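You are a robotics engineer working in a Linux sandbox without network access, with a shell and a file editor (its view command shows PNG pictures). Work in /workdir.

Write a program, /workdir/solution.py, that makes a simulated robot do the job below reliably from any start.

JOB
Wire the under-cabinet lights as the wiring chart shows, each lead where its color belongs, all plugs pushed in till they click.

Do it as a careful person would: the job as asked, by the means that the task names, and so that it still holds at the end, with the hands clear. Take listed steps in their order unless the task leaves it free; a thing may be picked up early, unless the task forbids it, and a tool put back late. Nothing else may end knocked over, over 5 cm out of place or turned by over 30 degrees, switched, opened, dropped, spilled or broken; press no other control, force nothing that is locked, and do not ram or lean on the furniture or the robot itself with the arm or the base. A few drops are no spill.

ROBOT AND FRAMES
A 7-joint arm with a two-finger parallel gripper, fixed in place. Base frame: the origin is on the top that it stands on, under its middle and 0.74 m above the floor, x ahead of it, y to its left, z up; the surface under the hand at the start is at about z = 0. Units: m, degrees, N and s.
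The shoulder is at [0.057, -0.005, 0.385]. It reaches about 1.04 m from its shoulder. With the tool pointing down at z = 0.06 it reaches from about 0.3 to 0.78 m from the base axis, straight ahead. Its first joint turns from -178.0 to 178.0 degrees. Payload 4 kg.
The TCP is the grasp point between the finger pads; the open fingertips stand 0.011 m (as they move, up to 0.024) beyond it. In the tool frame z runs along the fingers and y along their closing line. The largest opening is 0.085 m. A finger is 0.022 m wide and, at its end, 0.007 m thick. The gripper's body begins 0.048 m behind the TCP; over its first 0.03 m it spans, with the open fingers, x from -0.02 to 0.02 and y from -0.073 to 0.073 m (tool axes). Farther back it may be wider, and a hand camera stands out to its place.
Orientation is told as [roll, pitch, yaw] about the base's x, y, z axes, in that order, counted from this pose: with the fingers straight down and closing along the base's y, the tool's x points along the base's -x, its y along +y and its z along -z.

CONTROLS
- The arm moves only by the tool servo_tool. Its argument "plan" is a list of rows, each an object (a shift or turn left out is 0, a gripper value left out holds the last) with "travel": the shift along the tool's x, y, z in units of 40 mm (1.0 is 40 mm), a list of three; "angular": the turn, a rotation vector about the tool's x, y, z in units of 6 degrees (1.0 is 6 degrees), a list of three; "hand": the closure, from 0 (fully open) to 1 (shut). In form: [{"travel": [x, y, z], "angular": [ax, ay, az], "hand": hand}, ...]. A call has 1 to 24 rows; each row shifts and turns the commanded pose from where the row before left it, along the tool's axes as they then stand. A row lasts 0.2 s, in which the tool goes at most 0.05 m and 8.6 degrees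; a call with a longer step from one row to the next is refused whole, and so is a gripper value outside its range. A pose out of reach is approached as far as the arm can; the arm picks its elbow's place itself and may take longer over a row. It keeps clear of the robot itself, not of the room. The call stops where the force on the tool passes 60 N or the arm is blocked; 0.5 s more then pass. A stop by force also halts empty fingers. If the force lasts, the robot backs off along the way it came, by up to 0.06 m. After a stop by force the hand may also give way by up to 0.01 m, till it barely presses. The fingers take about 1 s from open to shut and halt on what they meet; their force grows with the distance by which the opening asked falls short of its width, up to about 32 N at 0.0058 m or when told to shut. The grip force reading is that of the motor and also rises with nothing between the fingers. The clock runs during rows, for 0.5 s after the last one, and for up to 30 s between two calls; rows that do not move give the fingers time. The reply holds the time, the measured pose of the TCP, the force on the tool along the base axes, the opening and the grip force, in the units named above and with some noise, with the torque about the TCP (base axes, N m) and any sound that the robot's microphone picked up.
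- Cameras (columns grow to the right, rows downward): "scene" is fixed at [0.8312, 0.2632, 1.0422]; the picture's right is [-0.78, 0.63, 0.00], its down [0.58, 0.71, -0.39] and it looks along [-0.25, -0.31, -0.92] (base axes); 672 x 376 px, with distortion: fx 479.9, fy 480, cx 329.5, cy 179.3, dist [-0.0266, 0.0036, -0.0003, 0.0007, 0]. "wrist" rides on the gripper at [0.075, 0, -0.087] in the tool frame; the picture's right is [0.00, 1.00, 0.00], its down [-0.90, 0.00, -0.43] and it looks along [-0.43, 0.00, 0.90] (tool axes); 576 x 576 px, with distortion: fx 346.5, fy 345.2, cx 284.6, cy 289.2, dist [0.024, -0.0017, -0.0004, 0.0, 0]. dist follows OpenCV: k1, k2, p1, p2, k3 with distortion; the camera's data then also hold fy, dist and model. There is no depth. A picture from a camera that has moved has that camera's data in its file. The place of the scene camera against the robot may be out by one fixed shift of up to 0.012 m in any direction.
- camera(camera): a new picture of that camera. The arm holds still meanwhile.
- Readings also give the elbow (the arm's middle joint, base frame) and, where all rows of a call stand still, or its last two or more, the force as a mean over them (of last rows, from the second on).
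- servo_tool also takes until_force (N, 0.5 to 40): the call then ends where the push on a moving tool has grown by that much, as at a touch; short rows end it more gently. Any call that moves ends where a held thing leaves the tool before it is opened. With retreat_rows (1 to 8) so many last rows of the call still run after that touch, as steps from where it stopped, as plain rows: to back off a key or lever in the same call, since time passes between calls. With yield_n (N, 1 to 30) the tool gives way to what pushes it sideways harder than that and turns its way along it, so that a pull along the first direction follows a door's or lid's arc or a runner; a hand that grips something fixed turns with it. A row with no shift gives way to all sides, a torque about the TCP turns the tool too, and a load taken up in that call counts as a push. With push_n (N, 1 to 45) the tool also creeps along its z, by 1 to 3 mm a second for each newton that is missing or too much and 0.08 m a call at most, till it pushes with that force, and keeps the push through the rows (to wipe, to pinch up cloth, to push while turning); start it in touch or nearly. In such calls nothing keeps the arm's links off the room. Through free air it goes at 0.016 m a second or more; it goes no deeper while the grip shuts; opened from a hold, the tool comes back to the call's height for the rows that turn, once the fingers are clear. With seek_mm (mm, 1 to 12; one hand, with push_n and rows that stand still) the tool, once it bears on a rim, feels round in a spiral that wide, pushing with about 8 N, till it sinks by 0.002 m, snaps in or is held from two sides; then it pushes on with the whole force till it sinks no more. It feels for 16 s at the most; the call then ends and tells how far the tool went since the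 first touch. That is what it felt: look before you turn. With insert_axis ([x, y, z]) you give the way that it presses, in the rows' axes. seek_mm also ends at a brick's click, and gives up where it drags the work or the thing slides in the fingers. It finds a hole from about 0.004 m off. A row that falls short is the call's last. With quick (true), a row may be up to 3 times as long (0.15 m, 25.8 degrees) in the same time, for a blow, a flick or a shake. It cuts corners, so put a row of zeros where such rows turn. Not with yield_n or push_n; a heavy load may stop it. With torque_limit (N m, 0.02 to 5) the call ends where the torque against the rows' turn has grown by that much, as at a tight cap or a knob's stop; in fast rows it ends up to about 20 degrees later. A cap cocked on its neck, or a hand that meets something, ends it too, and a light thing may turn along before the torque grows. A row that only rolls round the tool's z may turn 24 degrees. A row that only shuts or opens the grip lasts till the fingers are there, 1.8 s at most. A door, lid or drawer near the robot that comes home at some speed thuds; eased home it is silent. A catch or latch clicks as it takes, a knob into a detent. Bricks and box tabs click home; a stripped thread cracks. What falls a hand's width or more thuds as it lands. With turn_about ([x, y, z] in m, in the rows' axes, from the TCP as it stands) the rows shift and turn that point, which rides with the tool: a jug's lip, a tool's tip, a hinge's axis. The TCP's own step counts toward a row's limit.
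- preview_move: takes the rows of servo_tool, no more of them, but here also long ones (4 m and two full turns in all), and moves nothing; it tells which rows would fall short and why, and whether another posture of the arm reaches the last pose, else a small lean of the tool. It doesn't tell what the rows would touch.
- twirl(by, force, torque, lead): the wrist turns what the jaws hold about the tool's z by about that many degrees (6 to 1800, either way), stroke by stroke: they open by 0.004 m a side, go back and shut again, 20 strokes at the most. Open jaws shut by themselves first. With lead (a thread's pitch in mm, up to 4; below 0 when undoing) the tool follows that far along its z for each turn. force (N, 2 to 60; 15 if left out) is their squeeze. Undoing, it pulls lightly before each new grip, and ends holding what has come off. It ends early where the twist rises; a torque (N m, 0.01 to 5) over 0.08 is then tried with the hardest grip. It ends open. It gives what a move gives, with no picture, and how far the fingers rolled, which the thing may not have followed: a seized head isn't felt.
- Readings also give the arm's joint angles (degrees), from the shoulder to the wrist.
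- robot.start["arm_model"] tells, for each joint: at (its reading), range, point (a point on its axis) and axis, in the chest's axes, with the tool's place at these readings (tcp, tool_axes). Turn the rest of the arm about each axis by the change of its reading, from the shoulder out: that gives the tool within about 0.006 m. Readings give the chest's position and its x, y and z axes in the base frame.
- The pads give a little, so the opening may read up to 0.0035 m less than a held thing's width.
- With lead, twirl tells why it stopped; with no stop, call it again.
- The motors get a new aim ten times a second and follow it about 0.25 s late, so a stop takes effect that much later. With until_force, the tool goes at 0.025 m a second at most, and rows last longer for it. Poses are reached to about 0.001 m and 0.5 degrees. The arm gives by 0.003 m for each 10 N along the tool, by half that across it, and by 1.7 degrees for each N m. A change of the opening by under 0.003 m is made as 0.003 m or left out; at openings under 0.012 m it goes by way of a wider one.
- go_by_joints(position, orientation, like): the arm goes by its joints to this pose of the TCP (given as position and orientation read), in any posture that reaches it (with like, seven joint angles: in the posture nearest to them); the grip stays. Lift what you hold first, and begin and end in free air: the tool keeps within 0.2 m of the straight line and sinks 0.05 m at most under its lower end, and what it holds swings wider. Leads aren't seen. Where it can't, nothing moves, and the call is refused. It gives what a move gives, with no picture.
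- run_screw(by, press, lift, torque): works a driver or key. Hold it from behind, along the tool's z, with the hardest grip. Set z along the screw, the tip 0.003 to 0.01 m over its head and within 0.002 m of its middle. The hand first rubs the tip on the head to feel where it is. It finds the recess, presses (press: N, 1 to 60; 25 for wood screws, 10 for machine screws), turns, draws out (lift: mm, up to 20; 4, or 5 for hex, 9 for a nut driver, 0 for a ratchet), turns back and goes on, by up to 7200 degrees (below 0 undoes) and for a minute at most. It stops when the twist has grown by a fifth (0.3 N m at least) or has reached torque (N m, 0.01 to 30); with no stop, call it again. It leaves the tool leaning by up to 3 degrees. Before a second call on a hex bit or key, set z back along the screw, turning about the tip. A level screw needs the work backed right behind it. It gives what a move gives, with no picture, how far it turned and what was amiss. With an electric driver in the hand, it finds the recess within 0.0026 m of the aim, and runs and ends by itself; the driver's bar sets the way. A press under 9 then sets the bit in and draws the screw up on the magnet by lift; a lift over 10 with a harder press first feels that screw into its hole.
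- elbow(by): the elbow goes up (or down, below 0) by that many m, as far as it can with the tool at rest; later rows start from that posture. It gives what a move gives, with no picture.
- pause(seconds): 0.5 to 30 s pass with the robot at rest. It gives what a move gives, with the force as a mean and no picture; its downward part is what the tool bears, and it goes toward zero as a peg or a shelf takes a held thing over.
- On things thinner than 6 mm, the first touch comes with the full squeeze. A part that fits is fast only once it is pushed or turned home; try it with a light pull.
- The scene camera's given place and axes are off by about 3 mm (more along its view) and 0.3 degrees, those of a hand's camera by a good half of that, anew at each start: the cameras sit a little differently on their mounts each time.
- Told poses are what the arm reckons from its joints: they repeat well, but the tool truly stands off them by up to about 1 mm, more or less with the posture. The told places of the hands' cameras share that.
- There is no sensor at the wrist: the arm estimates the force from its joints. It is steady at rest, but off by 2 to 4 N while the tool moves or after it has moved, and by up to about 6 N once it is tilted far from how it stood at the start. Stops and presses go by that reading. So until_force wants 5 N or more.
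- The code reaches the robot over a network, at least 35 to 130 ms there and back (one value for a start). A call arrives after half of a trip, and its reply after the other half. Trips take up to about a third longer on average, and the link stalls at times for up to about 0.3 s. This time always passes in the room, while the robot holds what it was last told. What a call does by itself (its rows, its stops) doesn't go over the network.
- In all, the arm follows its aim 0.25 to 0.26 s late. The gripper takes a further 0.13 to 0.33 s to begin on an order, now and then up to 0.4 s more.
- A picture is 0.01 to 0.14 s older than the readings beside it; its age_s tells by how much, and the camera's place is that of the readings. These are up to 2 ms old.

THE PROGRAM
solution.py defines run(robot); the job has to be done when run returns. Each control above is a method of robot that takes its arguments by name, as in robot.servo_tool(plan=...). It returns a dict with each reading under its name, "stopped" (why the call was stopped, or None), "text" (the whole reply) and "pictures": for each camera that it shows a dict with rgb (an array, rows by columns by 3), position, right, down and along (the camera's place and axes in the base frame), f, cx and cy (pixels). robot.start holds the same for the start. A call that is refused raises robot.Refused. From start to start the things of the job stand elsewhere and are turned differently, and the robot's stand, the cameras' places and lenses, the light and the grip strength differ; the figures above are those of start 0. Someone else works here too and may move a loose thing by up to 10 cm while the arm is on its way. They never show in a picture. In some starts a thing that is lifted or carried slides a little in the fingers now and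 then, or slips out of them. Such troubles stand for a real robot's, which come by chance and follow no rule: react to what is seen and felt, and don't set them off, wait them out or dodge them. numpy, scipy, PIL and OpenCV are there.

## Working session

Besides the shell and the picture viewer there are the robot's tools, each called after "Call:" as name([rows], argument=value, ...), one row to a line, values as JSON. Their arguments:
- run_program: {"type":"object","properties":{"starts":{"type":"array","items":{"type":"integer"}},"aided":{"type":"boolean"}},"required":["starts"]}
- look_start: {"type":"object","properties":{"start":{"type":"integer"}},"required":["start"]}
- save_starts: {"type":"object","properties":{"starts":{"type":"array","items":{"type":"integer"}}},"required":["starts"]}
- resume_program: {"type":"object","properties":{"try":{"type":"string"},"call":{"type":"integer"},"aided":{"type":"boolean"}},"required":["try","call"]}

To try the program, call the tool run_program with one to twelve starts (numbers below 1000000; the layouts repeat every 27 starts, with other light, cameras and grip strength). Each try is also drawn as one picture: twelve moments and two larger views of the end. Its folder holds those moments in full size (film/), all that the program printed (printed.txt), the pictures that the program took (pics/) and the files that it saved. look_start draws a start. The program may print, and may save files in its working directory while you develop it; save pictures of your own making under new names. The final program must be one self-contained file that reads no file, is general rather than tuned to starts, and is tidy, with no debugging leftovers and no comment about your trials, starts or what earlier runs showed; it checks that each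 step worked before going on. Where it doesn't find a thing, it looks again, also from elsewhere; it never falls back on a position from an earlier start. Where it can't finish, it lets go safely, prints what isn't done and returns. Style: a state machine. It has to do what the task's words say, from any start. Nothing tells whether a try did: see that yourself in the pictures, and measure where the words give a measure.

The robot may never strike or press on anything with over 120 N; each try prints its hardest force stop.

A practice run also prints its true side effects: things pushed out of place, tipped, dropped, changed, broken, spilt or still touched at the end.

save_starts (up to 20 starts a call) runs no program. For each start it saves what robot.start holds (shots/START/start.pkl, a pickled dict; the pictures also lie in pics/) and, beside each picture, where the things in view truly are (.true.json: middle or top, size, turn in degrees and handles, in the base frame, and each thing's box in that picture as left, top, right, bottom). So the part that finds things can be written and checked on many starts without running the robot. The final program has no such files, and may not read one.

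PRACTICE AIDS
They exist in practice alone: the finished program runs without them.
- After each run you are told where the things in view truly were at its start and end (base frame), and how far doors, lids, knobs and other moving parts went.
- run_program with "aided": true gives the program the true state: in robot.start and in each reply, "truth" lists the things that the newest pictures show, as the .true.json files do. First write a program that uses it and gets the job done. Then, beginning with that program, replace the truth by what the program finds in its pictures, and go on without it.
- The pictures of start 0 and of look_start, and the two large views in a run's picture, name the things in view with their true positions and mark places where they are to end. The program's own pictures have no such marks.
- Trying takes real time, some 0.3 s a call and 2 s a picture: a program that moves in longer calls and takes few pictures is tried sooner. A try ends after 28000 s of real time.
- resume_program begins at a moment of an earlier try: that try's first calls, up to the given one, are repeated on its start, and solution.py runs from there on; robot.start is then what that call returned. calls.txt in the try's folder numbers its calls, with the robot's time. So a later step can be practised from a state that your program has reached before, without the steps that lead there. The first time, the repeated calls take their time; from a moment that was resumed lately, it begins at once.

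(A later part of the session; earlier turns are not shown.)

View /workdir/tmp/a.png

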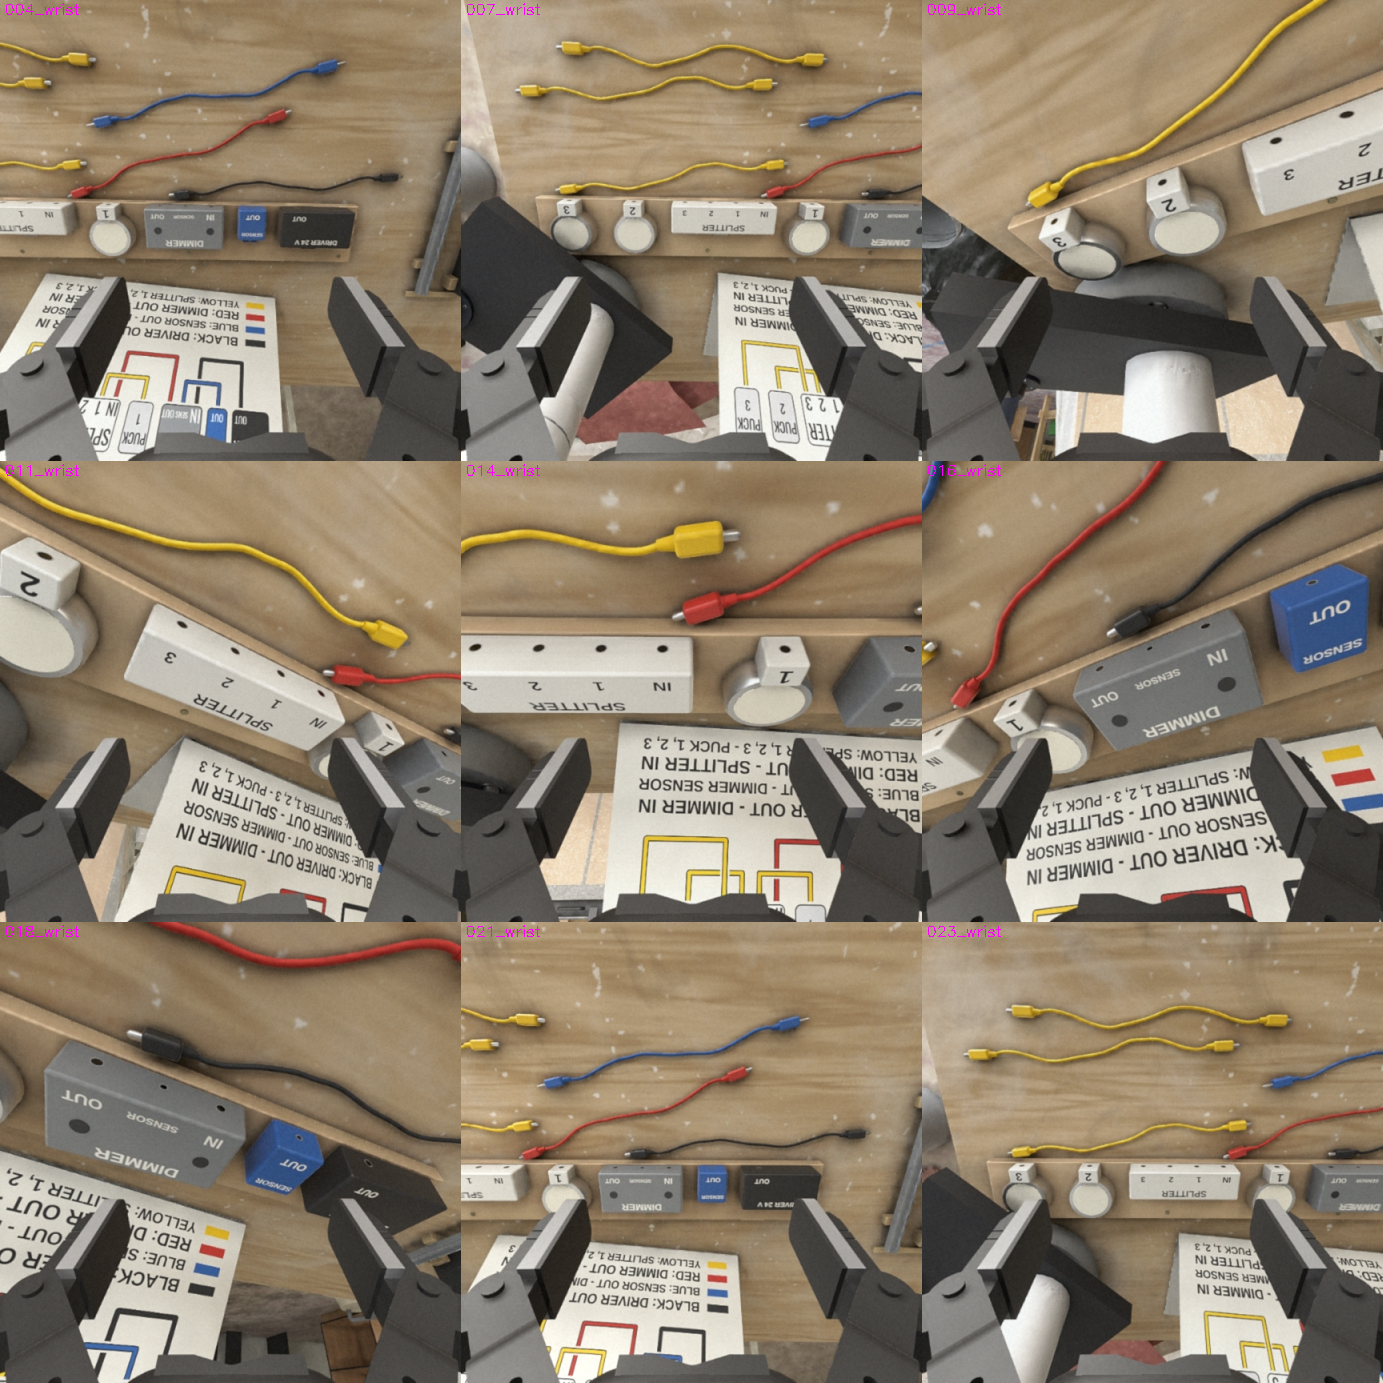

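Call:
run_program(starts=[1,2,5,7,10,14,16,18,21,24,25,26])

```text
start 1: the program ran to its end; ended at 50 s after 32 calls; force stops 0; side effects: none; picture: runs/010_start1/film.png
truly, at the start (base frame, m): black lead middle [0.358, -0.114, 0.004]; black plug middle [0.246, -0.236, 0.007], turned 83.0 degrees; black plug middle [0.478, 0.003, 0.007], turned -68.0 degrees; blue lead middle [0.319, -0.133, 0.003]; blue plug middle [0.182, -0.223, 0.007], turned 74.0 degrees; blue plug middle [0.475, -0.072, 0.007], turned 55.0 degrees; red lead middle [0.466, -0.104, 0.003]; red plug middle [0.361, -0.233, 0.007], turned 112.0 degrees; red plug middle [0.563, 0.03, 0.007], turned 117.0 degrees; yellow lead middle [0.661, 0.207, 0.003]; yellow plug middle [0.547, 0.086, 0.007], turned -21.0 degrees; yellow plug middle [0.775, 0.329, 0.007], turned -24.0 degrees; yellow lead middle [0.723, 0.064, 0.004]; yellow plug middle [0.579, -0.019, 0.007], turned -51.0 degrees; yellow plug middle [0.871, 0.138, 0.007], turned 22.0 degrees; yellow lead middle [0.817, 0.143, 0.003]
truly, at the end (base frame, m): black lead middle [0.358, -0.114, 0.004]; black plug middle [0.246, -0.236, 0.007], turned 83.0 degrees; black plug middle [0.478, 0.003, 0.007], turned -68.0 degrees; blue lead middle [0.319, -0.133, 0.003]; blue plug middle [0.182, -0.223, 0.007], turned 74.0 degrees; blue plug middle [0.475, -0.072, 0.007], turned 55.0 degrees; red lead middle [0.466, -0.104, 0.003]; red plug middle [0.361, -0.233, 0.007], turned 112.0 degrees; red plug middle [0.563, 0.03, 0.007], turned 117.0 degrees; yellow lead middle [0.661, 0.207, 0.003]; yellow plug middle [0.547, 0.086, 0.007], turned -21.0 degrees; yellow plug middle [0.775, 0.329, 0.007], turned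 -24.0 degrees; yellow lead middle [0.723, 0.064, 0.004]; yellow plug middle [0.579, -0.019, 0.007], turned -51.0 degrees; yellow plug middle [0.871, 0.138, 0.007], turned 22.0 degrees; yellow lead middle [0.817, 0.143, 0.003]
scene Board(x=np.float64(0.4832766952966369), y=np.float64(0.1149213562373095), yaw=np.float64(45.72), z=0.0) 0.9418146586185322
wrist Board(x=np.float64(0.4817766952966369), y=np.float64(0.0894213562373095), yaw=np.float64(45.54), z=0.0) 0.9352961595264149
Board(x=np.float64(0.48154006971410657), y=np.float64(0.09032696237967919), yaw=np.float64(44.85461666456692), z=np.float64(-0.0004879189272101275)) [ 0.1315 -0.4407  0.1732  2.5207  8.552   0.1725] 18 9
Board(x=np.float64(0.48153455991496436), y=np.float64(0.09003517693349704), yaw=np.float64(44.811167014689886), z=np.float64(-0.000117016257774749)) [-0.5566 -0.1254 -0.4402  1.5914  4.0187 -0.9023] 19 10
driver OUT 5 0 ok [ 0.7953  1.8173 -0.3107] [-35.9, 45.2, -5.8, 136.4, 38.8, 4.6, -52.3] -14 0.6819 [0.8, 0.9, 0.4]
sensor OUT 0 0 ok [ 1.502   1.3084 -0.283 ] [-16.2, 44.6, 0.6, 136.9, 24.3, -1.7, -52.8] -29 0.6841 [0.0, -0.4, 0.8]
puck 2 0 0 ok [ 0.8382 -0.0017  0.017 ] [20.7, 74.5, -9.0, 40.2, 9.6, 65.8, -72.3] -69 0.499 [1.3, 0.5, 1.5]
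puck 3 0 -20 ok [ 1.805  -0.599   0.2629] [19.0, 74.6, -12.3, 44.6, 5.9, 42.9, -69.5] -68 0.4979 [-0.6, 0.1, 2.2]

start 2: the program crashed; ended at 49 s after 30 calls; force stops 0; side effects: none; picture: runs/010_start2/film.png
truly, at the start (base frame, m): black lead middle [0.364, -0.089, 0.003]; black plug middle [0.248, -0.202, 0.011], turned -73.0 degrees; black plug middle [0.502, 0.004, 0.007], turned 117.0 degrees; blue lead middle [0.334, -0.144, 0.007]; blue plug middle [0.274, -0.303, 0.007], turned -12.0 degrees; blue plug middle [0.411, 0.007, 0.007], turned 148.0 degrees; red lead middle [0.308, -0.175, 0.005]; red plug middle [0.158, -0.252, 0.007], turned -57.0 degrees; red plug middle [0.461, -0.105, 0.007], turned 109.0 degrees; yellow lead middle [0.626, 0.201, 0.003]; yellow plug middle [0.501, 0.09, 0.007], turned -27.0 degrees; yellow plug middle [0.75, 0.311, 0.007], turned -29.0 degrees; yellow lead middle [0.737, 0.214, 0.003]; yellow plug middle [0.62, 0.095, 0.007], turned -20.0 degrees; yellow plug middle [0.853, 0.333, 0.007], turned -25.0 degrees; yellow lead middle [0.814, 0.059, 0.003]
truly, at the end (base frame, m): black lead middle [0.364, -0.089, 0.003]; black plug middle [0.248, -0.202, 0.011], turned -73.0 degrees; black plug middle [0.502, 0.004, 0.007], turned 117.0 degrees; blue lead middle [0.334, -0.144, 0.007]; blue plug middle [0.274, -0.303, 0.007], turned -12.0 degrees; blue plug middle [0.411, 0.007, 0.007], turned 148.0 degrees; red lead middle [0.308, -0.175, 0.005]; red plug middle [0.158, -0.252, 0.007], turned -57.0 degrees; red plug middle [0.461, -0.105, 0.007], turned 109.0 degrees; yellow lead middle [0.626, 0.201, 0.003]; yellow plug middle [0.501, 0.09, 0.007], turned -27.0 degrees; yellow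 plug middle [0.75, 0.311, 0.007], turned -29.0 degrees; yellow lead middle [0.737, 0.214, 0.003]; yellow plug middle [0.62, 0.095, 0.007], turned -20.0 degrees; yellow plug middle [0.853, 0.333, 0.007], turned -25.0 degrees; yellow lead middle [0.814, 0.059, 0.003]
scene Board(x=np.float64(0.492133007067678), y=np.float64(0.09997932057344223), yaw=np.float64(44.760000000000005), z=0.0) 0.9253568037877776
wrist Board(x=np.float64(0.481633007067678), y=np.float64(0.09097932057344224), yaw=np.float64(45.660000000000004), z=0.0) 0.9152681194893477
Board(x=np.float64(0.4804736669888277), y=np.float64(0.09110628242413826), yaw=np.float64(44.98036655678801), z=np.float64(-0.0005385492225481299)) [-1.9393  0.4408 -3.609  -1.4252 -1.1804 -1.2076] 20 11
Board(x=np.float64(0.4804476141914484), y=np.float64(0.09115658330598851), yaw=np.float64(44.9934933212127), z=np.float64(-0.0006466565158494232)) [-1.4125  0.37   -3.6376 -1.1946  1.4939 -0.6942] 23 11
driver OUT 5 0 ok [1.1753 0.3167 0.819 ] [-37.2, 45.2, -7.5, 136.4, 50.1, 5.5, -63.4] -13 0.6821 [2.5, -1.0, 0.3]
sensor OUT 0 0 ok [ 0.643   0.2537 -0.3533] [-14.8, 44.7, 2.3, 136.9, 48.5, -2.1, -77.0] -29 0.6839 [1.6, -1.6, 0.5]
puck 2 0 0 ok [-0.1865  0.2054 -0.1533] [16.3, 76.0, -25.8, 40.9, 27.5, 66.9, -79.2] -69 0.489 [-0.1, -1.3, -0.9]
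puck 3 0 -20 BLOCKED the arm fell short t: 48.2
position: [0.774, 0.3291, 0.0627]
orientation: [-20.2, 0.3, 135.2]
wrist_force: [-1.8, -3.1, 2.7]
wrist_torque: [0.45, -0.4, -0.09]
opening: 0.0128
gripper_force: 0.1
joint angles: [13.0, 78.0, -30.3, 41.2, 27.9, 46.6, -76.4]
elbow: [0.462, 0.0869, 0.4761]
joints allow a turn about the tool's z of: [110.0, -260.0]
chest position: [0.0, -0.0, 0.3848]
chest axes: [[1.0, 0.0, 0.0001], [0.0, 1.0, 0.0], [-0.0001, 0.0, 1.0]]
Traceback (most recent call last):
  File "solution.py", line 496, in run
    arm.shift(0.1*UP,free=True)
    ~~~~~~~~~^^^^^^^^^^^^^^^^^^
  File "solution.py", line 413, in shift
    self.move((self.aim[0] + offset, self.aim[1]), **options)
    ~~~~~~~~~^^^^^^^^^^^^^^^^^^^^^^^^^^^^^^^^^^^^^^^^^^^^^^^^
  File "solution.py", line 409, in move
    raise Blocked(stopped or "the arm fell short")
<run_path>.Blocked: the arm fell short

start 5: the program ran to its end; ended at 46 s after 32 calls; force stops 0; side effects: none; picture: runs/010_start5/film.png
truly, at the start (base frame, m): black lead middle [0.331, -0.092, 0.004]; black plug middle [0.215, -0.209, 0.007], turned 136.0 degrees; black plug middle [0.439, 0.031, 0.007], turned 57.0 degrees; blue lead middle [0.431, -0.083, 0.003]; blue plug middle [0.321, -0.211, 0.007], turned 105.0 degrees; blue plug middle [0.541, 0.046, 0.007], turned 94.0 degrees; red lead middle [0.43, -0.02, 0.004]; red plug middle [0.333, -0.149, 0.007], turned 66.0 degrees; red plug middle [0.542, 0.1, 0.007], turned 140.0 degrees; yellow lead middle [0.712, 0.23, 0.003]; yellow plug middle [0.592, 0.114, 0.007], turned -24.0 degrees; yellow plug middle [0.832, 0.346, 0.007], turned -27.0 degrees; yellow lead middle [0.777, 0.082, 0.003]; yellow plug middle [0.652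, -0.029, 0.007], turned -25.0 degrees; yellow plug middle [0.903, 0.192, 0.007], turned -29.0 degrees; yellow lead middle [0.683, 0.1, 0.003]
truly, at the end (base frame, m): black lead middle [0.331, -0.092, 0.004]; black plug middle [0.215, -0.209, 0.007], turned 136.0 degrees; black plug middle [0.439, 0.031, 0.007], turned 57.0 degrees; blue lead middle [0.431, -0.083, 0.003]; blue plug middle [0.321, -0.211, 0.007], turned 105.0 degrees; blue plug middle [0.541, 0.046, 0.007], turned 94.0 degrees; red lead middle [0.43, -0.02, 0.004]; red plug middle [0.333, -0.149, 0.007], turned 66.0 degrees; red plug middle [0.542, 0.1, 0.007], turned 140.0 degrees; yellow lead middle [0.712, 0.23, 0.003]; yellow plug middle [0.592, 0.114, 0.007], turned -24.0 degrees; yellow plug middle [0.832, 0.346, 0.007], turned -27.0 degrees; yellow lead middle [0.777, 0.082, 0.003]; yellow plug middle [0.652, -0.029, 0.007], turned -25.0 degrees; yellow plug middle [0.903, 0.192, 0.007], turned -29.0 degrees; yellow lead middle [0.683, 0.1, 0.003]
scene Board(x=np.float64(0.479633007067678), y=np.float64(0.09997932057344223), yaw=np.float64(45.660000000000004), z=0.0) 0.9369599455020345
wrist Board(x=np.float64(0.482633007067678), y=np.float64(0.09097932057344224), yaw=np.float64(45.120000000000005), z=0.0) 0.9119725921128915
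Board(x=np.float64(0.48043423285890463), y=np.float64(0.09076247458326729), yaw=np.float64(44.99022663950357), z=np.float64(-0.0007594668402518462)) [ 0.7208  1.2053 -1.7061  2.008  -0.2946  1.9072] 20 11
Board(x=np.float64(0.4804231826789845), y=np.float64(0.09081947776827648), yaw=np.float64(44.991075605138455), z=np.float64(-0.0006134928505085553)) [ 0.5302  1.1881 -1.7406  2.7175 -1.1025  1.6738] 23 11
driver OUT 5 0 ok [ 0.2091 -0.1544  0.3858] [-31.6, 44.8, 0.6, 136.8, -26.7, 3.7, 13.5] -13 0.683 [-1.4, -0.6, -0.7]
sensor OUT 0 0 ok [ 0.1747 -0.5153  0.5135] [-17.9, 44.7, -1.7, 137.2, -32.0, -2.4, 3.7] -29 0.684 [-0.5, 0.1, 1.0]
puck 2 0 0 ok [ 1.4301 -1.1486  0.8135] [31.9, 74.9, 28.3, 42.0, -29.5, 67.8, -56.9] -69 0.4908 [0.1, -0.7, 1.5]
puck 3 0 -20 ok [ 1.1042 -1.454   0.6593] [30.5, 74.2, 22.5, 46.6, -39.1, 46.5, -48.8] -68 0.497 [-0.1, 0.5, 0.6]

start 7: the program ran to its end; ended at 43 s after 31 calls; force stops 0; side effects: none; picture: runs/010_start7/film.png
truly, at the start (base frame, m): black lead middle [0.589, -0.185, 0.003]; black plug middle [0.714, -0.295, 0.007], turned -155.0 degrees; black plug middle [0.464, -0.075, 0.007], turned -162.0 degrees; blue lead middle [0.648, -0.115, 0.004]; blue plug middle [0.805, -0.165, 0.007], turned 173.0 degrees; blue plug middle [0.5, -0.037, 0.007], turned -159.0 degrees; red lead middle [0.699, -0.09, 0.003]; red plug middle [0.79, -0.228, 0.007], turned -142.0 degrees; red plug middle [0.609, 0.05, 0.007], turned -130.0 degrees; yellow lead middle [0.34, 0.043, 0.003]; yellow plug middle [0.433, -0.095, 0.007], turned 56.0 degrees; yellow plug middle [0.247, 0.181, 0.007], turned 53.0 degrees; yellow lead middle [0.434, 0.133, 0.003]; yellow plug middle [0.544, 0.008, 0.007], turned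 65.0 degrees; yellow plug middle [0.324, 0.258, 0.007], turned 61.0 degrees; yellow lead middle [0.468, 0.223, 0.003]
truly, at the end (base frame, m): black lead middle [0.589, -0.185, 0.003]; black plug middle [0.714, -0.295, 0.007], turned -155.0 degrees; black plug middle [0.464, -0.075, 0.007], turned -162.0 degrees; blue lead middle [0.648, -0.115, 0.004]; blue plug middle [0.805, -0.165, 0.007], turned 173.0 degrees; blue plug middle [0.5, -0.037, 0.007], turned -159.0 degrees; red lead middle [0.699, -0.09, 0.003]; red plug middle [0.79, -0.228, 0.007], turned -142.0 degrees; red plug middle [0.609, 0.05, 0.007], turned -130.0 degrees; yellow lead middle [0.34, 0.043, 0.003]; yellow plug middle [0.433, -0.095, 0.007], turned 56.0 degrees; yellow plug middle [0.247, 0.181, 0.007], turned 53.0 degrees; yellow lead middle [0.434, 0.133, 0.003]; yellow plug middle [0.544, 0.008, 0.007], turned 65.0 degrees; yellow plug middle [0.324, 0.258, 0.007], turned 61.0 degrees; yellow lead middle [0.468, 0.223, 0.003]
scene Board(x=np.float64(0.4340206794265578), y=np.float64(-0.11686699293232206), yaw=np.float64(136.38), z=0.0) 0.95547205539494
wrist Board(x=np.float64(0.4460206794265578), y=np.float64(-0.11686699293232206), yaw=np.float64(134.04), z=0.0) 0.9276579268074514
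Board(x=np.float64(0.439198109945461), y=np.float64(-0.12030462833720532), yaw=np.float64(135.05020904261815), z=np.float64(-0.0001296055034645512)) [-2.1766 -0.0181 -1.249   0.3226  0.183   0.1804] 10 8
Board(x=np.float64(0.4391521540242172), y=np.float64(-0.12024657376451361), yaw=np.float64(135.03180844119535), z=np.float64(6.723086563967858e-05)) [-2.3468 -0.0161 -1.402   1.115  -0.1263 -0.2414] 23 11
driver OUT 0 0 ok [ 0.6147  0.4923 -0.0672] [-16.9, 73.9, 33.6, 46.9, -35.6, 66.6, 88.2] 73 0.4979 [1.2, 0.0, -0.4]
sensor OUT 0 0 ok [1.1397 0.2223 0.1328] [-11.0, 65.8, 32.1, 68.9, -36.6, 54.9, 93.6] 71 0.554 [0.4, -0.3, -1.1]
puck 2 10 -5 ok [ 1.7413  0.0499 -0.0074] [33.4, 46.3, 13.7, 139.0, -58.1, 12.5, 80.9] 22 0.6741 [1.5, 1.1, -0.8]
puck 3 15 0 ok [ 1.5014  0.2811 -0.4198] [67.0, 48.7, 22.9, 137.3, -57.2, 21.5, 53.4] -5 0.6611 [1.3, 0.4, -0.5]

start 10: the program ran to its end; ended at 43 s after 31 calls; force stops 0; side effects: none; picture: runs/010_start10/film.png
truly, at the start (base frame, m): black lead middle [0.548, -0.132, 0.003]; black plug middle [0.658, -0.257, 0.007], turned -138.0 degrees; black plug middle [0.437, -0.007, 0.007], turned -154.0 degrees; blue lead middle [0.626, -0.17, 0.003]; blue plug middle [0.745, -0.289, 0.007], turned 171.0 degrees; blue plug middle [0.506, -0.051, 0.007], turned -178.0 degrees; red lead middle [0.604, -0.055, 0.003]; red plug middle [0.748, -0.141, 0.007], turned -151.0 degrees; red plug middle [0.461, 0.03, 0.007], turned -141.0 degrees; yellow lead middle [0.263, 0.169, 0.003]; yellow plug middle [0.384, 0.054, 0.007], turned 68.0 degrees; yellow plug middle [0.142, 0.284, 0.007], turned 66.0 degrees; yellow lead middle [0.394, 0.191, 0.003]; yellow plug middle [0.521, 0.082, 0.007], turned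 73.0 degrees; yellow plug middle [0.268, 0.299, 0.007], turned 69.0 degrees; yellow lead middle [0.412, 0.324, 0.003]
truly, at the end (base frame, m): black lead middle [0.548, -0.132, 0.003]; black plug middle [0.658, -0.257, 0.007], turned -138.0 degrees; black plug middle [0.437, -0.007, 0.007], turned -154.0 degrees; blue lead middle [0.626, -0.17, 0.003]; blue plug middle [0.745, -0.289, 0.007], turned 171.0 degrees; blue plug middle [0.506, -0.051, 0.007], turned -178.0 degrees; red lead middle [0.604, -0.055, 0.003]; red plug middle [0.748, -0.141, 0.007], turned -151.0 degrees; red plug middle [0.461, 0.03, 0.007], turned -141.0 degrees; yellow lead middle [0.263, 0.169, 0.003]; yellow plug middle [0.384, 0.054, 0.007], turned 68.0 degrees; yellow plug middle [0.142, 0.284, 0.007], turned 66.0 degrees; yellow lead middle [0.394, 0.191, 0.003]; yellow plug middle [0.521, 0.082, 0.007], turned 73.0 degrees; yellow plug middle [0.268, 0.299, 0.007], turned 69.0 degrees; yellow lead middle [0.412, 0.324, 0.003]
scene Board(x=np.float64(0.40307864376269054), y=np.float64(-0.01722330470336312), yaw=np.float64(134.64), z=0.0) 0.9258615240045172
wrist Board(x=np.float64(0.41057864376269054), y=np.float64(-0.009723304703363118), yaw=np.float64(133.38), z=0.0) 0.8827195175339403
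Board(x=np.float64(0.4043449498339483), y=np.float64(-0.013687007395420468), yaw=np.float64(134.85539220648576), z=np.float64(-1.068529861561386e-05)) [ 0.7472 -0.2861  3.6788  0.2589  1.3538 -0.2462] 12 8
Board(x=np.float64(0.40420674297896725), y=np.float64(-0.013874231885042531), yaw=np.float64(135.0078896784174), z=np.float64(-0.0007533017598255723)) [ 0.9771 -0.7035  4.3555 -0.7523  1.901   1.8552] 23 11
driver OUT 0 0 ok [ 0.3419  1.0123 -0.3467] [-12.3, 62.6, 16.5, 71.0, -19.5, 49.0, 78.2] 65 0.5771 [-0.8, 0.2, 0.1]
sensor OUT 0 0 ok [0.9462 0.7217 0.6533] [-8.3, 56.6, 15.5, 86.9, -20.8, 39.2, 78.4] 62 0.615 [0.3, -0.5, 0.1]
puck 2 5 0 ok [1.2135 0.4108 0.3256] [51.4, 44.9, 1.9, 138.0, -44.8, 2.8, 39.7] -5 0.6829 [0.2, 0.8, -0.4]
puck 3 0 0 ok [ 0.8047  0.481  -0.0467] [67.5, 45.0, -5.2, 137.9, -50.9, -4.8, 24.6] -27 0.6832 [0.8, -0.2, 0.2]

start 14: the program ran to its end; ended at 44 s after 30 calls; force stops 0; side effects: none; picture: runs/010_start14/film.png
truly, at the start (base frame, m): black lead middle [0.387, -0.048, 0.003]; black plug middle [0.293, -0.183, 0.007], turned 167.0 degrees; black plug middle [0.499, 0.076, 0.007], turned 152.0 degrees; blue lead middle [0.3, -0.113, 0.003]; blue plug middle [0.21, -0.253, 0.007], turned 105.0 degrees; blue plug middle [0.413, 0.012, 0.007], turned 77.0 degrees; red lead middle [0.431, -0.183, 0.003]; red plug middle [0.297, -0.282, 0.007], turned 96.0 degrees; red plug middle [0.565, -0.083, 0.007], turned 107.0 degrees; yellow lead middle [0.673, 0.238, 0.003]; yellow plug middle [0.555, 0.12, 0.007], turned -23.0 degrees; yellow plug middle [0.79, 0.357, 0.007], turned -25.0 degrees; yellow lead middle [0.7, 0.121, 0.003]; yellow plug middle [0.619, -0.025, 0.007], turned -5.0 degrees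; yellow plug middle [0.781, 0.266, 0.007], turned -9.0 degrees; yellow lead middle [0.713, 0.029, 0.003]
truly, at the end (base frame, m): black lead middle [0.387, -0.048, 0.003]; black plug middle [0.293, -0.183, 0.007], turned 167.0 degrees; black plug middle [0.499, 0.076, 0.007], turned 152.0 degrees; blue lead middle [0.3, -0.113, 0.003]; blue plug middle [0.21, -0.253, 0.007], turned 105.0 degrees; blue plug middle [0.413, 0.012, 0.007], turned 77.0 degrees; red lead middle [0.431, -0.183, 0.003]; red plug middle [0.297, -0.282, 0.007], turned 96.0 degrees; red plug middle [0.565, -0.083, 0.007], turned 107.0 degrees; yellow lead middle [0.673, 0.238, 0.003]; yellow plug middle [0.555, 0.12, 0.007], turned -23.0 degrees; yellow plug middle [0.79, 0.357, 0.007], turned -25.0 degrees; yellow lead middle [0.7, 0.121, 0.003]; yellow plug middle [0.619, -0.025, 0.007], turned -5.0 degrees; yellow plug middle [0.781, 0.266, 0.007], turned -9.0 degrees; yellow lead middle [0.713, 0.029, 0.003]
scene Board(x=np.float64(0.4937766952966369), y=np.float64(0.08892135623730951), yaw=np.float64(44.64), z=0.0) 0.9500748222517447
wrist Board(x=np.float64(0.4832766952966369), y=np.float64(0.09042135623730951), yaw=np.float64(45.9), z=0.0) 0.916197277975568
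Board(x=np.float64(0.48040014475385506), y=np.float64(0.09168337088174283), yaw=np.float64(45.02287417526222), z=np.float64(-4.070931870367966e-05)) [ 0.0459  1.1327  2.165   2.1835  0.7944 -2.7903] 20 11
Board(x=np.float64(0.4804222688386237), y=np.float64(0.09176163486282869), yaw=np.float64(45.02262006411223), z=np.float64(0.00014708890634595998)) [-0.0806  1.1329  2.1824  2.8461  0.3813 -2.8359] 22 11
driver OUT 5 0 ok [-0.1125  0.4106  1.5252] [-28.4, 44.4, 4.4, 137.2, -52.1, 5.3, 38.9] -14 0.685 [0.0, -0.3, -1.9]
sensor OUT 0 0 ok [ 0.481  -0.3769  1.1529] [-19.1, 44.5, -3.4, 137.0, -59.6, -2.8, 31.2] -29 0.6849 [0.2, -1.1, -0.9]
puck 2 0 0 ok [ 0.4331 -1.4068  0.9529] [34.9, 76.4, 39.1, 42.2, -40.5, 70.6, -53.2] -69 0.4801 [-0.6, -0.7, -1.9]
puck 3 0 -20 BLOCKED the arm fell short t: 42.5
position: [0.7747, 0.3272, 0.064]
orientation: [-20.3, 0.1, 135.3]
wrist_force: [0.6, 0.2, 0.6]
wrist_torque: [0.31, 0.08, -0.1]
opening: 0.0132
gripper_force: 0.1
joint angles: [30.8, 76.3, 31.2, 43.0, -48.6, 51.3, -44.9]
elbow: [0.4151, 0.2051, 0.481]
joints allow a turn about the tool's z of: [130.0, -240.0]
chest position: [-0.0, -0.0, 0.3846]
chest axes: [[1.0, 0.0, 0.0001], [0.0, 1.0, 0.0], [-0.0001, 0.0, 1.0]]

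start 16: the program ran to its end; ended at 44 s after 31 calls; force stops 0; side effects: none; picture: runs/010_start16/film.png
truly, at the start (base frame, m): black lead middle [0.589, 0.311, 0.003]; black plug middle [0.752, 0.284, 0.007], turned -85.0 degrees; black plug middle [0.425, 0.336, 0.007], turned -146.0 degrees; blue lead middle [0.701, 0.321, 0.003]; blue plug middle [0.869, 0.323, 0.007], turned -114.0 degrees; blue plug middle [0.537, 0.296, 0.007], turned -163.0 degrees; red lead middle [0.544, 0.405, 0.003]; red plug middle [0.711, 0.414, 0.007], turned -117.0 degrees; red plug middle [0.378, 0.396, 0.007], turned -107.0 degrees; yellow lead middle [0.243, 0.4, 0.003]; yellow plug middle [0.402, 0.449, 0.007], turned 129.0 degrees; yellow plug middle [0.083, 0.35, 0.007], turned 127.0 degrees; yellow lead middle [0.251, 0.486, 0.003]; yellow plug middle [0.416, 0.508, 0.007], turned 121.0 degrees; yellow plug middle [0.085, 0.464, 0.007], turned 117.0 degrees; yellow lead middle [0.201, 0.555, 0.003]
truly, at the end (base frame, m): black lead middle [0.589, 0.311, 0.003]; black plug middle [0.752, 0.284, 0.007], turned -85.0 degrees; black plug middle [0.425, 0.336, 0.007], turned -146.0 degrees; blue lead middle [0.701, 0.321, 0.003]; blue plug middle [0.869, 0.323, 0.007], turned -114.0 degrees; blue plug middle [0.537, 0.296, 0.007], turned -163.0 degrees; red lead middle [0.544, 0.405, 0.003]; red plug middle [0.711, 0.414, 0.007], turned -117.0 degrees; red plug middle [0.378, 0.396, 0.007], turned -107.0 degrees; yellow lead middle [0.243, 0.4, 0.003]; yellow plug middle [0.402, 0.449, 0.007], turned 129.0 degrees; yellow plug middle [0.083, 0.35, 0.007], turned 127.0 degrees; yellow lead middle [0.251, 0.486, 0.003]; yellow plug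 middle [0.416, 0.508, 0.007], turned 121.0 degrees; yellow plug middle [0.085, 0.464, 0.007], turned 117.0 degrees; yellow lead middle [0.201, 0.555, 0.003]
scene Board(x=np.float64(0.3721167535862944), y=np.float64(0.25274132852352665), yaw=np.float64(179.88), z=0.0) 0.9033479822575191
wrist Board(x=np.float64(0.39761675358629445), y=np.float64(0.2827413285235267), yaw=np.float64(178.98), z=0.0) 0.9106281642778583
Board(x=np.float64(0.3962387847137117), y=np.float64(0.27587275660670213), yaw=np.float64(179.82386319765826), z=np.float64(9.220666493871199e-05)) [0.7995 0.0264 2.2578 0.2223 2.0296 1.1169] 12 8
Board(x=np.float64(0.3958674389424695), y=np.float64(0.27586303724730893), yaw=np.float64(179.83897471388698), z=np.float64(0.000390464329866037)) [1.731  0.1648 1.9048 0.7605 7.9585 2.6022] 23 11
driver OUT 0 5 ok [-0.7609  0.6615  0.7818] [31.9, 70.8, 17.3, 49.6, -17.2, 57.1, 72.3] 64 0.521 [-1.7, 0.4, 1.1]
sensor OUT 0 0 ok [-0.3171  0.3694  0.4095] [33.8, 65.5, 14.3, 62.3, -16.2, 54.0, 71.8] 62 0.5581 [-0.8, 0.1, 0.6]
puck 2 0 0 ok [0.3809 1.6501 0.8095] [79.4, 44.3, 0.6, 134.6, -31.7, 1.1, 42.6] 11 0.686 [-1.1, 0.7, 0.9]
puck 3 0 0 ok [0.7805 2.2691 1.3095] [98.6, 44.2, 0.8, 134.9, -44.0, 0.9, 35.8] -9 0.687 [-1.3, 0.7, 0.3]

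start 18: the program ran to its end; ended at 41 s after 31 calls; force stops 0; side effects: none; picture: runs/010_start18/film.png
truly, at the start (base frame, m): black lead middle [0.55, -0.105, 0.003]; black plug middle [0.684, -0.205, 0.007], turned -151.0 degrees; black plug middle [0.417, -0.005, 0.007], turned -158.0 degrees; blue lead middle [0.638, -0.093, 0.003]; blue plug middle [0.76, -0.21, 0.007], turned -173.0 degrees; blue plug middle [0.517, 0.024, 0.007], turned 178.0 degrees; red lead middle [0.667, -0.053, 0.003]; red plug middle [0.794, -0.16, 0.007], turned -160.0 degrees; red plug middle [0.539, 0.054, 0.007], turned -150.0 degrees; yellow lead middle [0.234, 0.221, 0.003]; yellow plug middle [0.368, 0.122, 0.007], turned 75.0 degrees; yellow plug middle [0.1, 0.321, 0.007], turned 73.0 degrees; yellow lead middle [0.358, 0.298, 0.003]; yellow plug middle [0.479, 0.183, 0.007], turned 70.0 degrees; yellow plug middle [0.237, 0.413, 0.007], turned 66.0 degrees; yellow lead middle [0.482, 0.283, 0.003]
truly, at the end (base frame, m): black lead middle [0.55, -0.105, 0.003]; black plug middle [0.684, -0.205, 0.007], turned -151.0 degrees; black plug middle [0.417, -0.005, 0.007], turned -158.0 degrees; blue lead middle [0.638, -0.093, 0.003]; blue plug middle [0.76, -0.21, 0.007], turned -173.0 degrees; blue plug middle [0.517, 0.024, 0.007], turned 178.0 degrees; red lead middle [0.667, -0.053, 0.003]; red plug middle [0.794, -0.16, 0.007], turned -160.0 degrees; red plug middle [0.539, 0.054, 0.007], turned -150.0 degrees; yellow lead middle [0.234, 0.221, 0.003]; yellow plug middle [0.368, 0.122, 0.007], turned 75.0 degrees; yellow plug middle [0.1, 0.321, 0.007], turned 73.0 degrees; yellow lead middle [0.358, 0.298, 0.003]; yellow plug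 middle [0.479, 0.183, 0.007], turned 70.0 degrees; yellow plug middle [0.237, 0.413, 0.007], turned 66.0 degrees; yellow lead middle [0.482, 0.283, 0.003]
scene Board(x=np.float64(0.4265242342061918), y=np.float64(-0.0005641491086148215), yaw=np.float64(136.86), z=0.0) 0.9087757137193508
wrist Board(x=np.float64(0.4115242342061918), y=np.float64(-0.008064149108614823), yaw=np.float64(133.98000000000002), z=0.0) 0.9311450707048239
Board(x=np.float64(0.4042049531862564), y=np.float64(-0.014390732377057068), yaw=np.float64(135.0098040859302), z=np.float64(-9.208868791961535e-05)) [0.2927 0.9638 1.0816 0.4225 0.617  1.3711] 10 8
Board(x=np.float64(0.40416829247749136), y=np.float64(-0.014244032652643502), yaw=np.float64(135.00115106180706), z=np.float64(0.00042707991592085866)) [0.3583 1.1868 0.673  0.9327 0.5909 1.4489] 23 11
driver OUT 0 0 ok [-0.2966  0.1082  0.2729] [-15.6, 61.9, 10.1, 71.0, -12.1, 48.1, 73.5] 65 0.582 [0.1, 0.4, 0.1]
sensor OUT 0 0 ok [-0.0982  0.4117  0.2729] [-11.8, 56.0, 9.8, 86.9, -13.3, 38.1, 72.8] 62 0.6191 [-0.2, 0.1, 0.7]
puck 2 5 0 ok [0.927  0.659  0.3452] [51.6, 44.6, 1.9, 137.9, -33.3, 3.0, 28.0] -5 0.6839 [1.0, -0.7, 0.3]
puck 3 0 0 ok [0.81   0.3207 0.0729] [68.4, 44.7, -3.9, 138.0, -44.0, -3.9, 17.6] -27 0.684 [0.4, -0.1, 0.0]

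start 21: the program ran to its end; ended at 44 s after 32 calls; force stops 0; side effects: none; picture: runs/010_start21/film.png
truly, at the start (base frame, m): black lead middle [0.309, -0.122, 0.003]; black plug middle [0.189, -0.238, 0.007], turned 110.0 degrees; black plug middle [0.429, -0.007, 0.007], turned 103.0 degrees; blue lead middle [0.367, -0.165, 0.003]; blue plug middle [0.243, -0.28, 0.007], turned 94.0 degrees; blue plug middle [0.49, -0.049, 0.007], turned 85.0 degrees; red lead middle [0.476, -0.15, 0.003]; red plug middle [0.355, -0.265, 0.007], turned 103.0 degrees; red plug middle [0.596, -0.034, 0.007], turned 114.0 degrees; yellow lead middle [0.684, 0.273, 0.003]; yellow plug middle [0.561, 0.16, 0.007], turned -99.0 degrees; yellow plug middle [0.806, 0.387, 0.007], turned -43.0 degrees; yellow lead middle [0.595, 0.171, 0.004]; yellow plug middle [0.476, 0.054, 0.007], turned -66.0 degrees; yellow plug middle [0.717, 0.284, 0.007], turned 41.0 degrees; yellow lead middle [0.759, 0.037, 0.003]
truly, at the end (base frame, m): black lead middle [0.309, -0.122, 0.003]; black plug middle [0.189, -0.238, 0.007], turned 110.0 degrees; black plug middle [0.429, -0.007, 0.007], turned 103.0 degrees; blue lead middle [0.367, -0.165, 0.003]; blue plug middle [0.243, -0.28, 0.007], turned 94.0 degrees; blue plug middle [0.49, -0.049, 0.007], turned 85.0 degrees; red lead middle [0.476, -0.15, 0.003]; red plug middle [0.355, -0.265, 0.007], turned 103.0 degrees; red plug middle [0.596, -0.034, 0.007], turned 114.0 degrees; yellow lead middle [0.684, 0.273, 0.003]; yellow plug middle [0.561, 0.16, 0.007], turned -99.0 degrees; yellow plug middle [0.806, 0.387, 0.007], turned -43.0 degrees; yellow lead middle [0.595, 0.171, 0.004]; yellow plug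 middle [0.476, 0.054, 0.007], turned -66.0 degrees; yellow plug middle [0.717, 0.284, 0.007], turned 41.0 degrees; yellow lead middle [0.759, 0.037, 0.003]
scene Board(x=np.float64(0.4842766952966369), y=np.float64(0.0859213562373095), yaw=np.float64(44.64), z=0.0) 0.9481970125278949
wrist Board(x=np.float64(0.4872766952966369), y=np.float64(0.0889213562373095), yaw=np.float64(44.64), z=0.0) 0.9136115296637891
Board(x=np.float64(0.4805118540138563), y=np.float64(0.09226273098759229), yaw=np.float64(44.979545489384286), z=np.float64(-0.0004552988035380236)) [ 1.1829  0.034  -0.4067  1.2856  1.4586  1.5315] 15 10
Board(x=np.float64(0.4804100132635377), y=np.float64(0.09208422665487812), yaw=np.float64(45.00749810553758), z=np.float64(-0.0011213594308713865)) [ 1.3113 -0.4712 -0.2054  1.0362  1.1972  1.689 ] 23 11
driver OUT 5 0 ok [-1.1415 -0.4634  1.3937] [-29.6, 44.7, 3.3, 137.3, -52.3, 4.6, 39.3] -14 0.6839 [1.3, -0.9, 0.0]
sensor OUT 0 0 ok [-0.3614 -0.3381  0.9214] [-19.5, 44.8, -4.1, 137.2, -56.9, -3.6, 28.1] -29 0.6839 [-0.3, 0.6, -0.3]
puck 2 0 0 ok [-0.4036 -1.5738  0.6214] [34.7, 76.2, 37.8, 42.3, -39.1, 70.1, -53.9] -69 0.4811 [1.1, 0.9, 0.6]
puck 3 0 -20 ok [ 0.3894 -1.6981 -0.2328] [33.5, 75.5, 31.7, 46.6, -49.6, 49.6, -45.2] -68 0.487 [1.0, 0.9, -1.3]

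start 24: the program ran to its end; ended at 45 s after 30 calls; force stops 0; side effects: none; picture: runs/010_start24/film.png
truly, at the start (base frame, m): black lead middle [0.311, 0.234, 0.003]; black plug middle [0.32, 0.068, 0.007], turned 160.0 degrees; black plug middle [0.303, 0.401, 0.007], turned 152.0 degrees; blue lead middle [0.368, 0.202, 0.003]; blue plug middle [0.377, 0.033, 0.007], turned 144.0 degrees; blue plug middle [0.358, 0.371, 0.007], turned 135.0 degrees; red lead middle [0.462, 0.212, 0.003]; red plug middle [0.494, 0.049, 0.007], turned 161.0 degrees; red plug middle [0.43, 0.376, 0.007], turned 171.0 degrees; yellow lead middle [0.297, 0.665, 0.003]; yellow plug middle [0.307, 0.499, 0.007], turned 25.0 degrees; yellow plug middle [0.286, 0.832, 0.007], turned 23.0 degrees; yellow lead middle [0.36, 0.656, 0.003]; yellow plug middle [0.36, 0.49, 0.007], turned 24.0 degrees; yellow plug middle [0.362, 0.823, 0.007], turned 19.0 degrees; yellow lead middle [0.55, 0.533, 0.003]
truly, at the end (base frame, m): black lead middle [0.311, 0.234, 0.003]; black plug middle [0.32, 0.068, 0.007], turned 160.0 degrees; black plug middle [0.303, 0.401, 0.007], turned 152.0 degrees; blue lead middle [0.368, 0.202, 0.003]; blue plug middle [0.377, 0.033, 0.007], turned 144.0 degrees; blue plug middle [0.358, 0.371, 0.007], turned 135.0 degrees; red lead middle [0.462, 0.212, 0.003]; red plug middle [0.494, 0.049, 0.007], turned 161.0 degrees; red plug middle [0.43, 0.376, 0.007], turned 171.0 degrees; yellow lead middle [0.297, 0.665, 0.003]; yellow plug middle [0.307, 0.499, 0.007], turned 25.0 degrees; yellow plug middle [0.286, 0.832, 0.007], turned 23.0 degrees; yellow lead middle [0.36, 0.656, 0.003]; yellow plug middle [0.36, 0.49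, 0.007], turned 24.0 degrees; yellow plug middle [0.362, 0.823, 0.007], turned 19.0 degrees; yellow lead middle [0.55, 0.533, 0.003]
scene Board(x=np.float64(0.253690148214202), y=np.float64(0.4315000442258527), yaw=np.float64(90.48000000000002), z=0.0) 0.9108169969996378
wrist Board(x=np.float64(0.274690148214202), y=np.float64(0.40150004422585267), yaw=np.float64(90.12000000000002), z=0.0) 0.9132187223497374
Board(x=np.float64(0.2756340004238294), y=np.float64(0.40455600645845297), yaw=np.float64(90.11228044576953), z=np.float64(-0.0008215601669334773)) [-1.2786  0.1887  1.5763  0.1138  2.158   2.5782] 20 11
Board(x=np.float64(0.2756613780074068), y=np.float64(0.4046306544271665), yaw=np.float64(90.11219836088345), z=np.float64(-0.0008000655423397484)) [-1.3234  0.1038  1.7494  0.3859  2.2935  2.4353] 22 11
driver OUT 5 0 ok [0.205  1.4303 0.6724] [14.8, 45.6, -10.5, 136.9, 65.4, 6.1, -87.9] -23 0.68 [-0.4, -0.6, -1.0]
sensor OUT 0 0 ok [0.1981 0.6337 0.2001] [37.5, 44.6, 0.0, 135.3, 66.5, 0.1, -103.9] -37 0.6841 [0.2, -0.3, -1.2]
puck 2 0 -5 ok [ 0.3837  1.0906 -0.2276] [61.8, 79.4, -34.9, 35.8, 35.7, 66.4, -82.1] -70 0.466 [0.6, 0.7, 0.0]
puck 3 0 -25 BLOCKED the arm fell short t: 43.2
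position: [0.3158, 0.7795, 0.0614]
orientation: [-25.3, 0.1, -180.0]
wrist_force: [1.2, -0.4, 0.6]
wrist_torque: [0.12, 0.14, 0.03]
opening: 0.0133
gripper_force: 0.1
joint angles: [58.9, 82.1, -38.8, 36.4, 36.9, 44.6, -79.7]
elbow: [0.2812, 0.353, 0.4471]
joints allow a turn about the tool's z of: [110.0, -260.0]
chest position: [-0.0, 0.0002, 0.3848]
chest axes: [[1.0, 0.0, 0.0], [0.0, 1.0, 0.0001], [0.0, -0.0001, 1.0]]

start 25: the program ran to its end; ended at 46 s after 31 calls; force stops 0; side effects: none; picture: runs/010_start25/film.png
truly, at the start (base frame, m): black lead middle [0.528, -0.071, 0.003]; black plug middle [0.662, -0.17, 0.007], turned -150.0 degrees; black plug middle [0.393, 0.027, 0.007], turned -157.0 degrees; blue lead middle [0.603, -0.187, 0.003]; blue plug middle [0.725, -0.303, 0.007], turned -173.0 degrees; blue plug middle [0.481, -0.07, 0.007], turned 178.0 degrees; red lead middle [0.638, -0.079, 0.003]; red plug middle [0.749, -0.203, 0.007], turned -168.0 degrees; red plug middle [0.527, 0.045, 0.007], turned -158.0 degrees; yellow lead middle [0.253, 0.236, 0.003]; yellow plug middle [0.364, 0.111, 0.007], turned 63.0 degrees; yellow plug middle [0.142, 0.36, 0.007], turned 61.0 degrees; yellow lead middle [0.45, 0.212, 0.003]; yellow plug middle [0.579, 0.106, 0.007], turned 62.0 degrees; yellow plug middle [0.321, 0.317, 0.007], turned 56.0 degrees; yellow lead middle [0.378, 0.32, 0.003]
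truly, at the end (base frame, m): black lead middle [0.528, -0.071, 0.003]; black plug middle [0.662, -0.17, 0.007], turned -150.0 degrees; black plug middle [0.393, 0.027, 0.007], turned -157.0 degrees; blue lead middle [0.603, -0.187, 0.003]; blue plug middle [0.725, -0.303, 0.007], turned -173.0 degrees; blue plug middle [0.481, -0.07, 0.007], turned 178.0 degrees; red lead middle [0.638, -0.079, 0.003]; red plug middle [0.749, -0.203, 0.007], turned -168.0 degrees; red plug middle [0.527, 0.045, 0.007], turned -158.0 degrees; yellow lead middle [0.253, 0.236, 0.003]; yellow plug middle [0.364, 0.111, 0.007], turned 63.0 degrees; yellow plug middle [0.142, 0.36, 0.007], turned 61.0 degrees; yellow lead middle [0.45, 0.212, 0.003]; yellow plug middle [0.579, 0.106, 0.007], turned 62.0 degrees; yellow plug middle [0.321, 0.317, 0.007], turned 56.0 degrees; yellow lead middle [0.378, 0.32, 0.003]
scene Board(x=np.float64(0.40052423420619176), y=np.float64(-0.0050641491086148216), yaw=np.float64(136.32), z=0.0) 0.9441951826963997
wrist Board(x=np.float64(0.4110242342061918), y=np.float64(-0.008064149108614822), yaw=np.float64(134.34), z=0.0) 0.9118914028597319
Board(x=np.float64(0.4052821787197258), y=np.float64(-0.01478764251127405), yaw=np.float64(135.13574881388524), z=np.float64(-6.303291824633958e-05)) [ 0.2203 -0.0047 -0.3366  0.3647  0.0303 -0.1284] 8 8
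Board(x=np.float64(0.4042003394970364), y=np.float64(-0.013994954159572652), yaw=np.float64(135.00445790088742), z=np.float64(-0.0006490686892507357)) [-1.049  -0.5777  0.1314  0.612   0.4019 -2.0521] 23 11
driver OUT 0 0 ok [-0.34    1.3463 -0.0509] [-32.0, 64.7, -24.1, 70.3, 28.3, 50.4, 47.3] 65 0.567 [0.6, -0.1, -1.1]
sensor OUT 0 0 ok [-0.0387  0.4527  0.0491] [-29.9, 58.7, -21.9, 86.2, 29.1, 40.6, 40.3] 62 0.6052 [0.5, 0.2, -1.2]
puck 2 5 0 ok [0.1072 0.3205 0.0214] [49.0, 45.0, -1.5, 138.0, 16.9, 1.8, -21.9] -5 0.683 [1.6, 1.7, -0.2]
puck 3 0 0 ok [ 0.1942 -0.5136 -0.0509] [72.1, 44.7, 0.7, 138.2, 7.6, -3.2, -34.0] -27 0.6842 [0.8, 1.5, 0.2]

start 26: the program ran to its end; ended at 42 s after 31 calls; force stops 0; side effects: none; picture: runs/010_start26/film.png
truly, at the start (base frame, m): black lead middle [0.636, 0.334, 0.004]; black plug middle [0.802, 0.341, 0.007], turned -153.0 degrees; black plug middle [0.475, 0.306, 0.007], turned -155.0 degrees; blue lead middle [0.567, 0.351, 0.004]; blue plug middle [0.733, 0.37, 0.007], turned -168.0 degrees; blue plug middle [0.4, 0.339, 0.007], turned 161.0 degrees; red lead middle [0.642, 0.419, 0.003]; red plug middle [0.808, 0.398, 0.007], turned -128.0 degrees; red plug middle [0.477, 0.44, 0.007], turned -117.0 degrees; yellow lead middle [0.239, 0.369, 0.003]; yellow plug middle [0.405, 0.385, 0.007], turned 115.0 degrees; yellow plug middle [0.073, 0.353, 0.007], turned 141.0 degrees; yellow lead middle [0.167, 0.361, 0.004]; yellow plug middle [0.33, 0.331, 0.007], turned 81.0 degrees; yellow plug middle [-0.001, 0.371, 0.007], turned 71.0 degrees; yellow lead middle [0.28, 0.563, 0.003]
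truly, at the end (base frame, m): black lead middle [0.636, 0.334, 0.004]; black plug middle [0.802, 0.341, 0.007], turned -153.0 degrees; black plug middle [0.475, 0.306, 0.007], turned -155.0 degrees; blue lead middle [0.567, 0.351, 0.004]; blue plug middle [0.733, 0.37, 0.007], turned -168.0 degrees; blue plug middle [0.4, 0.339, 0.007], turned 161.0 degrees; red lead middle [0.642, 0.419, 0.003]; red plug middle [0.808, 0.398, 0.007], turned -128.0 degrees; red plug middle [0.477, 0.44, 0.007], turned -117.0 degrees; yellow lead middle [0.239, 0.369, 0.003]; yellow plug middle [0.405, 0.385, 0.007], turned 115.0 degrees; yellow plug middle [0.073, 0.353, 0.007], turned 141.0 degrees; yellow lead middle [0.167, 0.361, 0.004]; yellow plug middle [0.33, 0.331, 0.007], turned 81.0 degrees; yellow plug middle [-0.001, 0.371, 0.007], turned 71.0 degrees; yellow lead middle [0.28, 0.563, 0.003]
scene Board(x=np.float64(0.40261675358629445), y=np.float64(0.3272413285235267), yaw=np.float64(176.64), z=0.0) 0.8939048590479679
wrist Board(x=np.float64(0.39511675358629444), y=np.float64(0.2867413285235267), yaw=np.float64(177.72000000000003), z=0.0) 0.8898407013789387
Board(x=np.float64(0.39511675358629444), y=np.float64(0.2867413285235267), yaw=np.float64(177.72000000000003), z=0.0) [0. 0. 0. 0. 0. 0.] 0 0
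Board(x=np.float64(0.39511675358629444), y=np.float64(0.2867413285235267), yaw=np.float64(177.72000000000003), z=0.0) [0. 0. 0. 0. 0. 0.] 0 0
driver OUT 0 5 ok [-0.5447 -0.157  -0.0277] [19.0, 72.4, -20.2, 48.4, 25.2, 58.4, 50.1] 62 0.5139 [-0.2, 0.2, -0.6]
sensor OUT 0 0 ok [-0.6547  0.1241 -0.1   ] [18.4, 67.7, -22.2, 61.2, 25.2, 55.4, 45.7] 60 0.547 [-0.3, 0.7, 0.4]
puck 2 0 0 ok [ 0.4455 -0.1663  0.3   ] [77.8, 44.8, -2.6, 130.7, 22.2, 5.0, -13.8] 8 0.6839 [-0.4, 0.5, 0.2]
puck 3 0 0 ok [-0.0337 -0.1446  0.1   ] [96.3, 44.8, -1.8, 130.3, 15.5, 5.1, -25.2] -10 0.6831 [-2.7, 1.8, -0.4]
```

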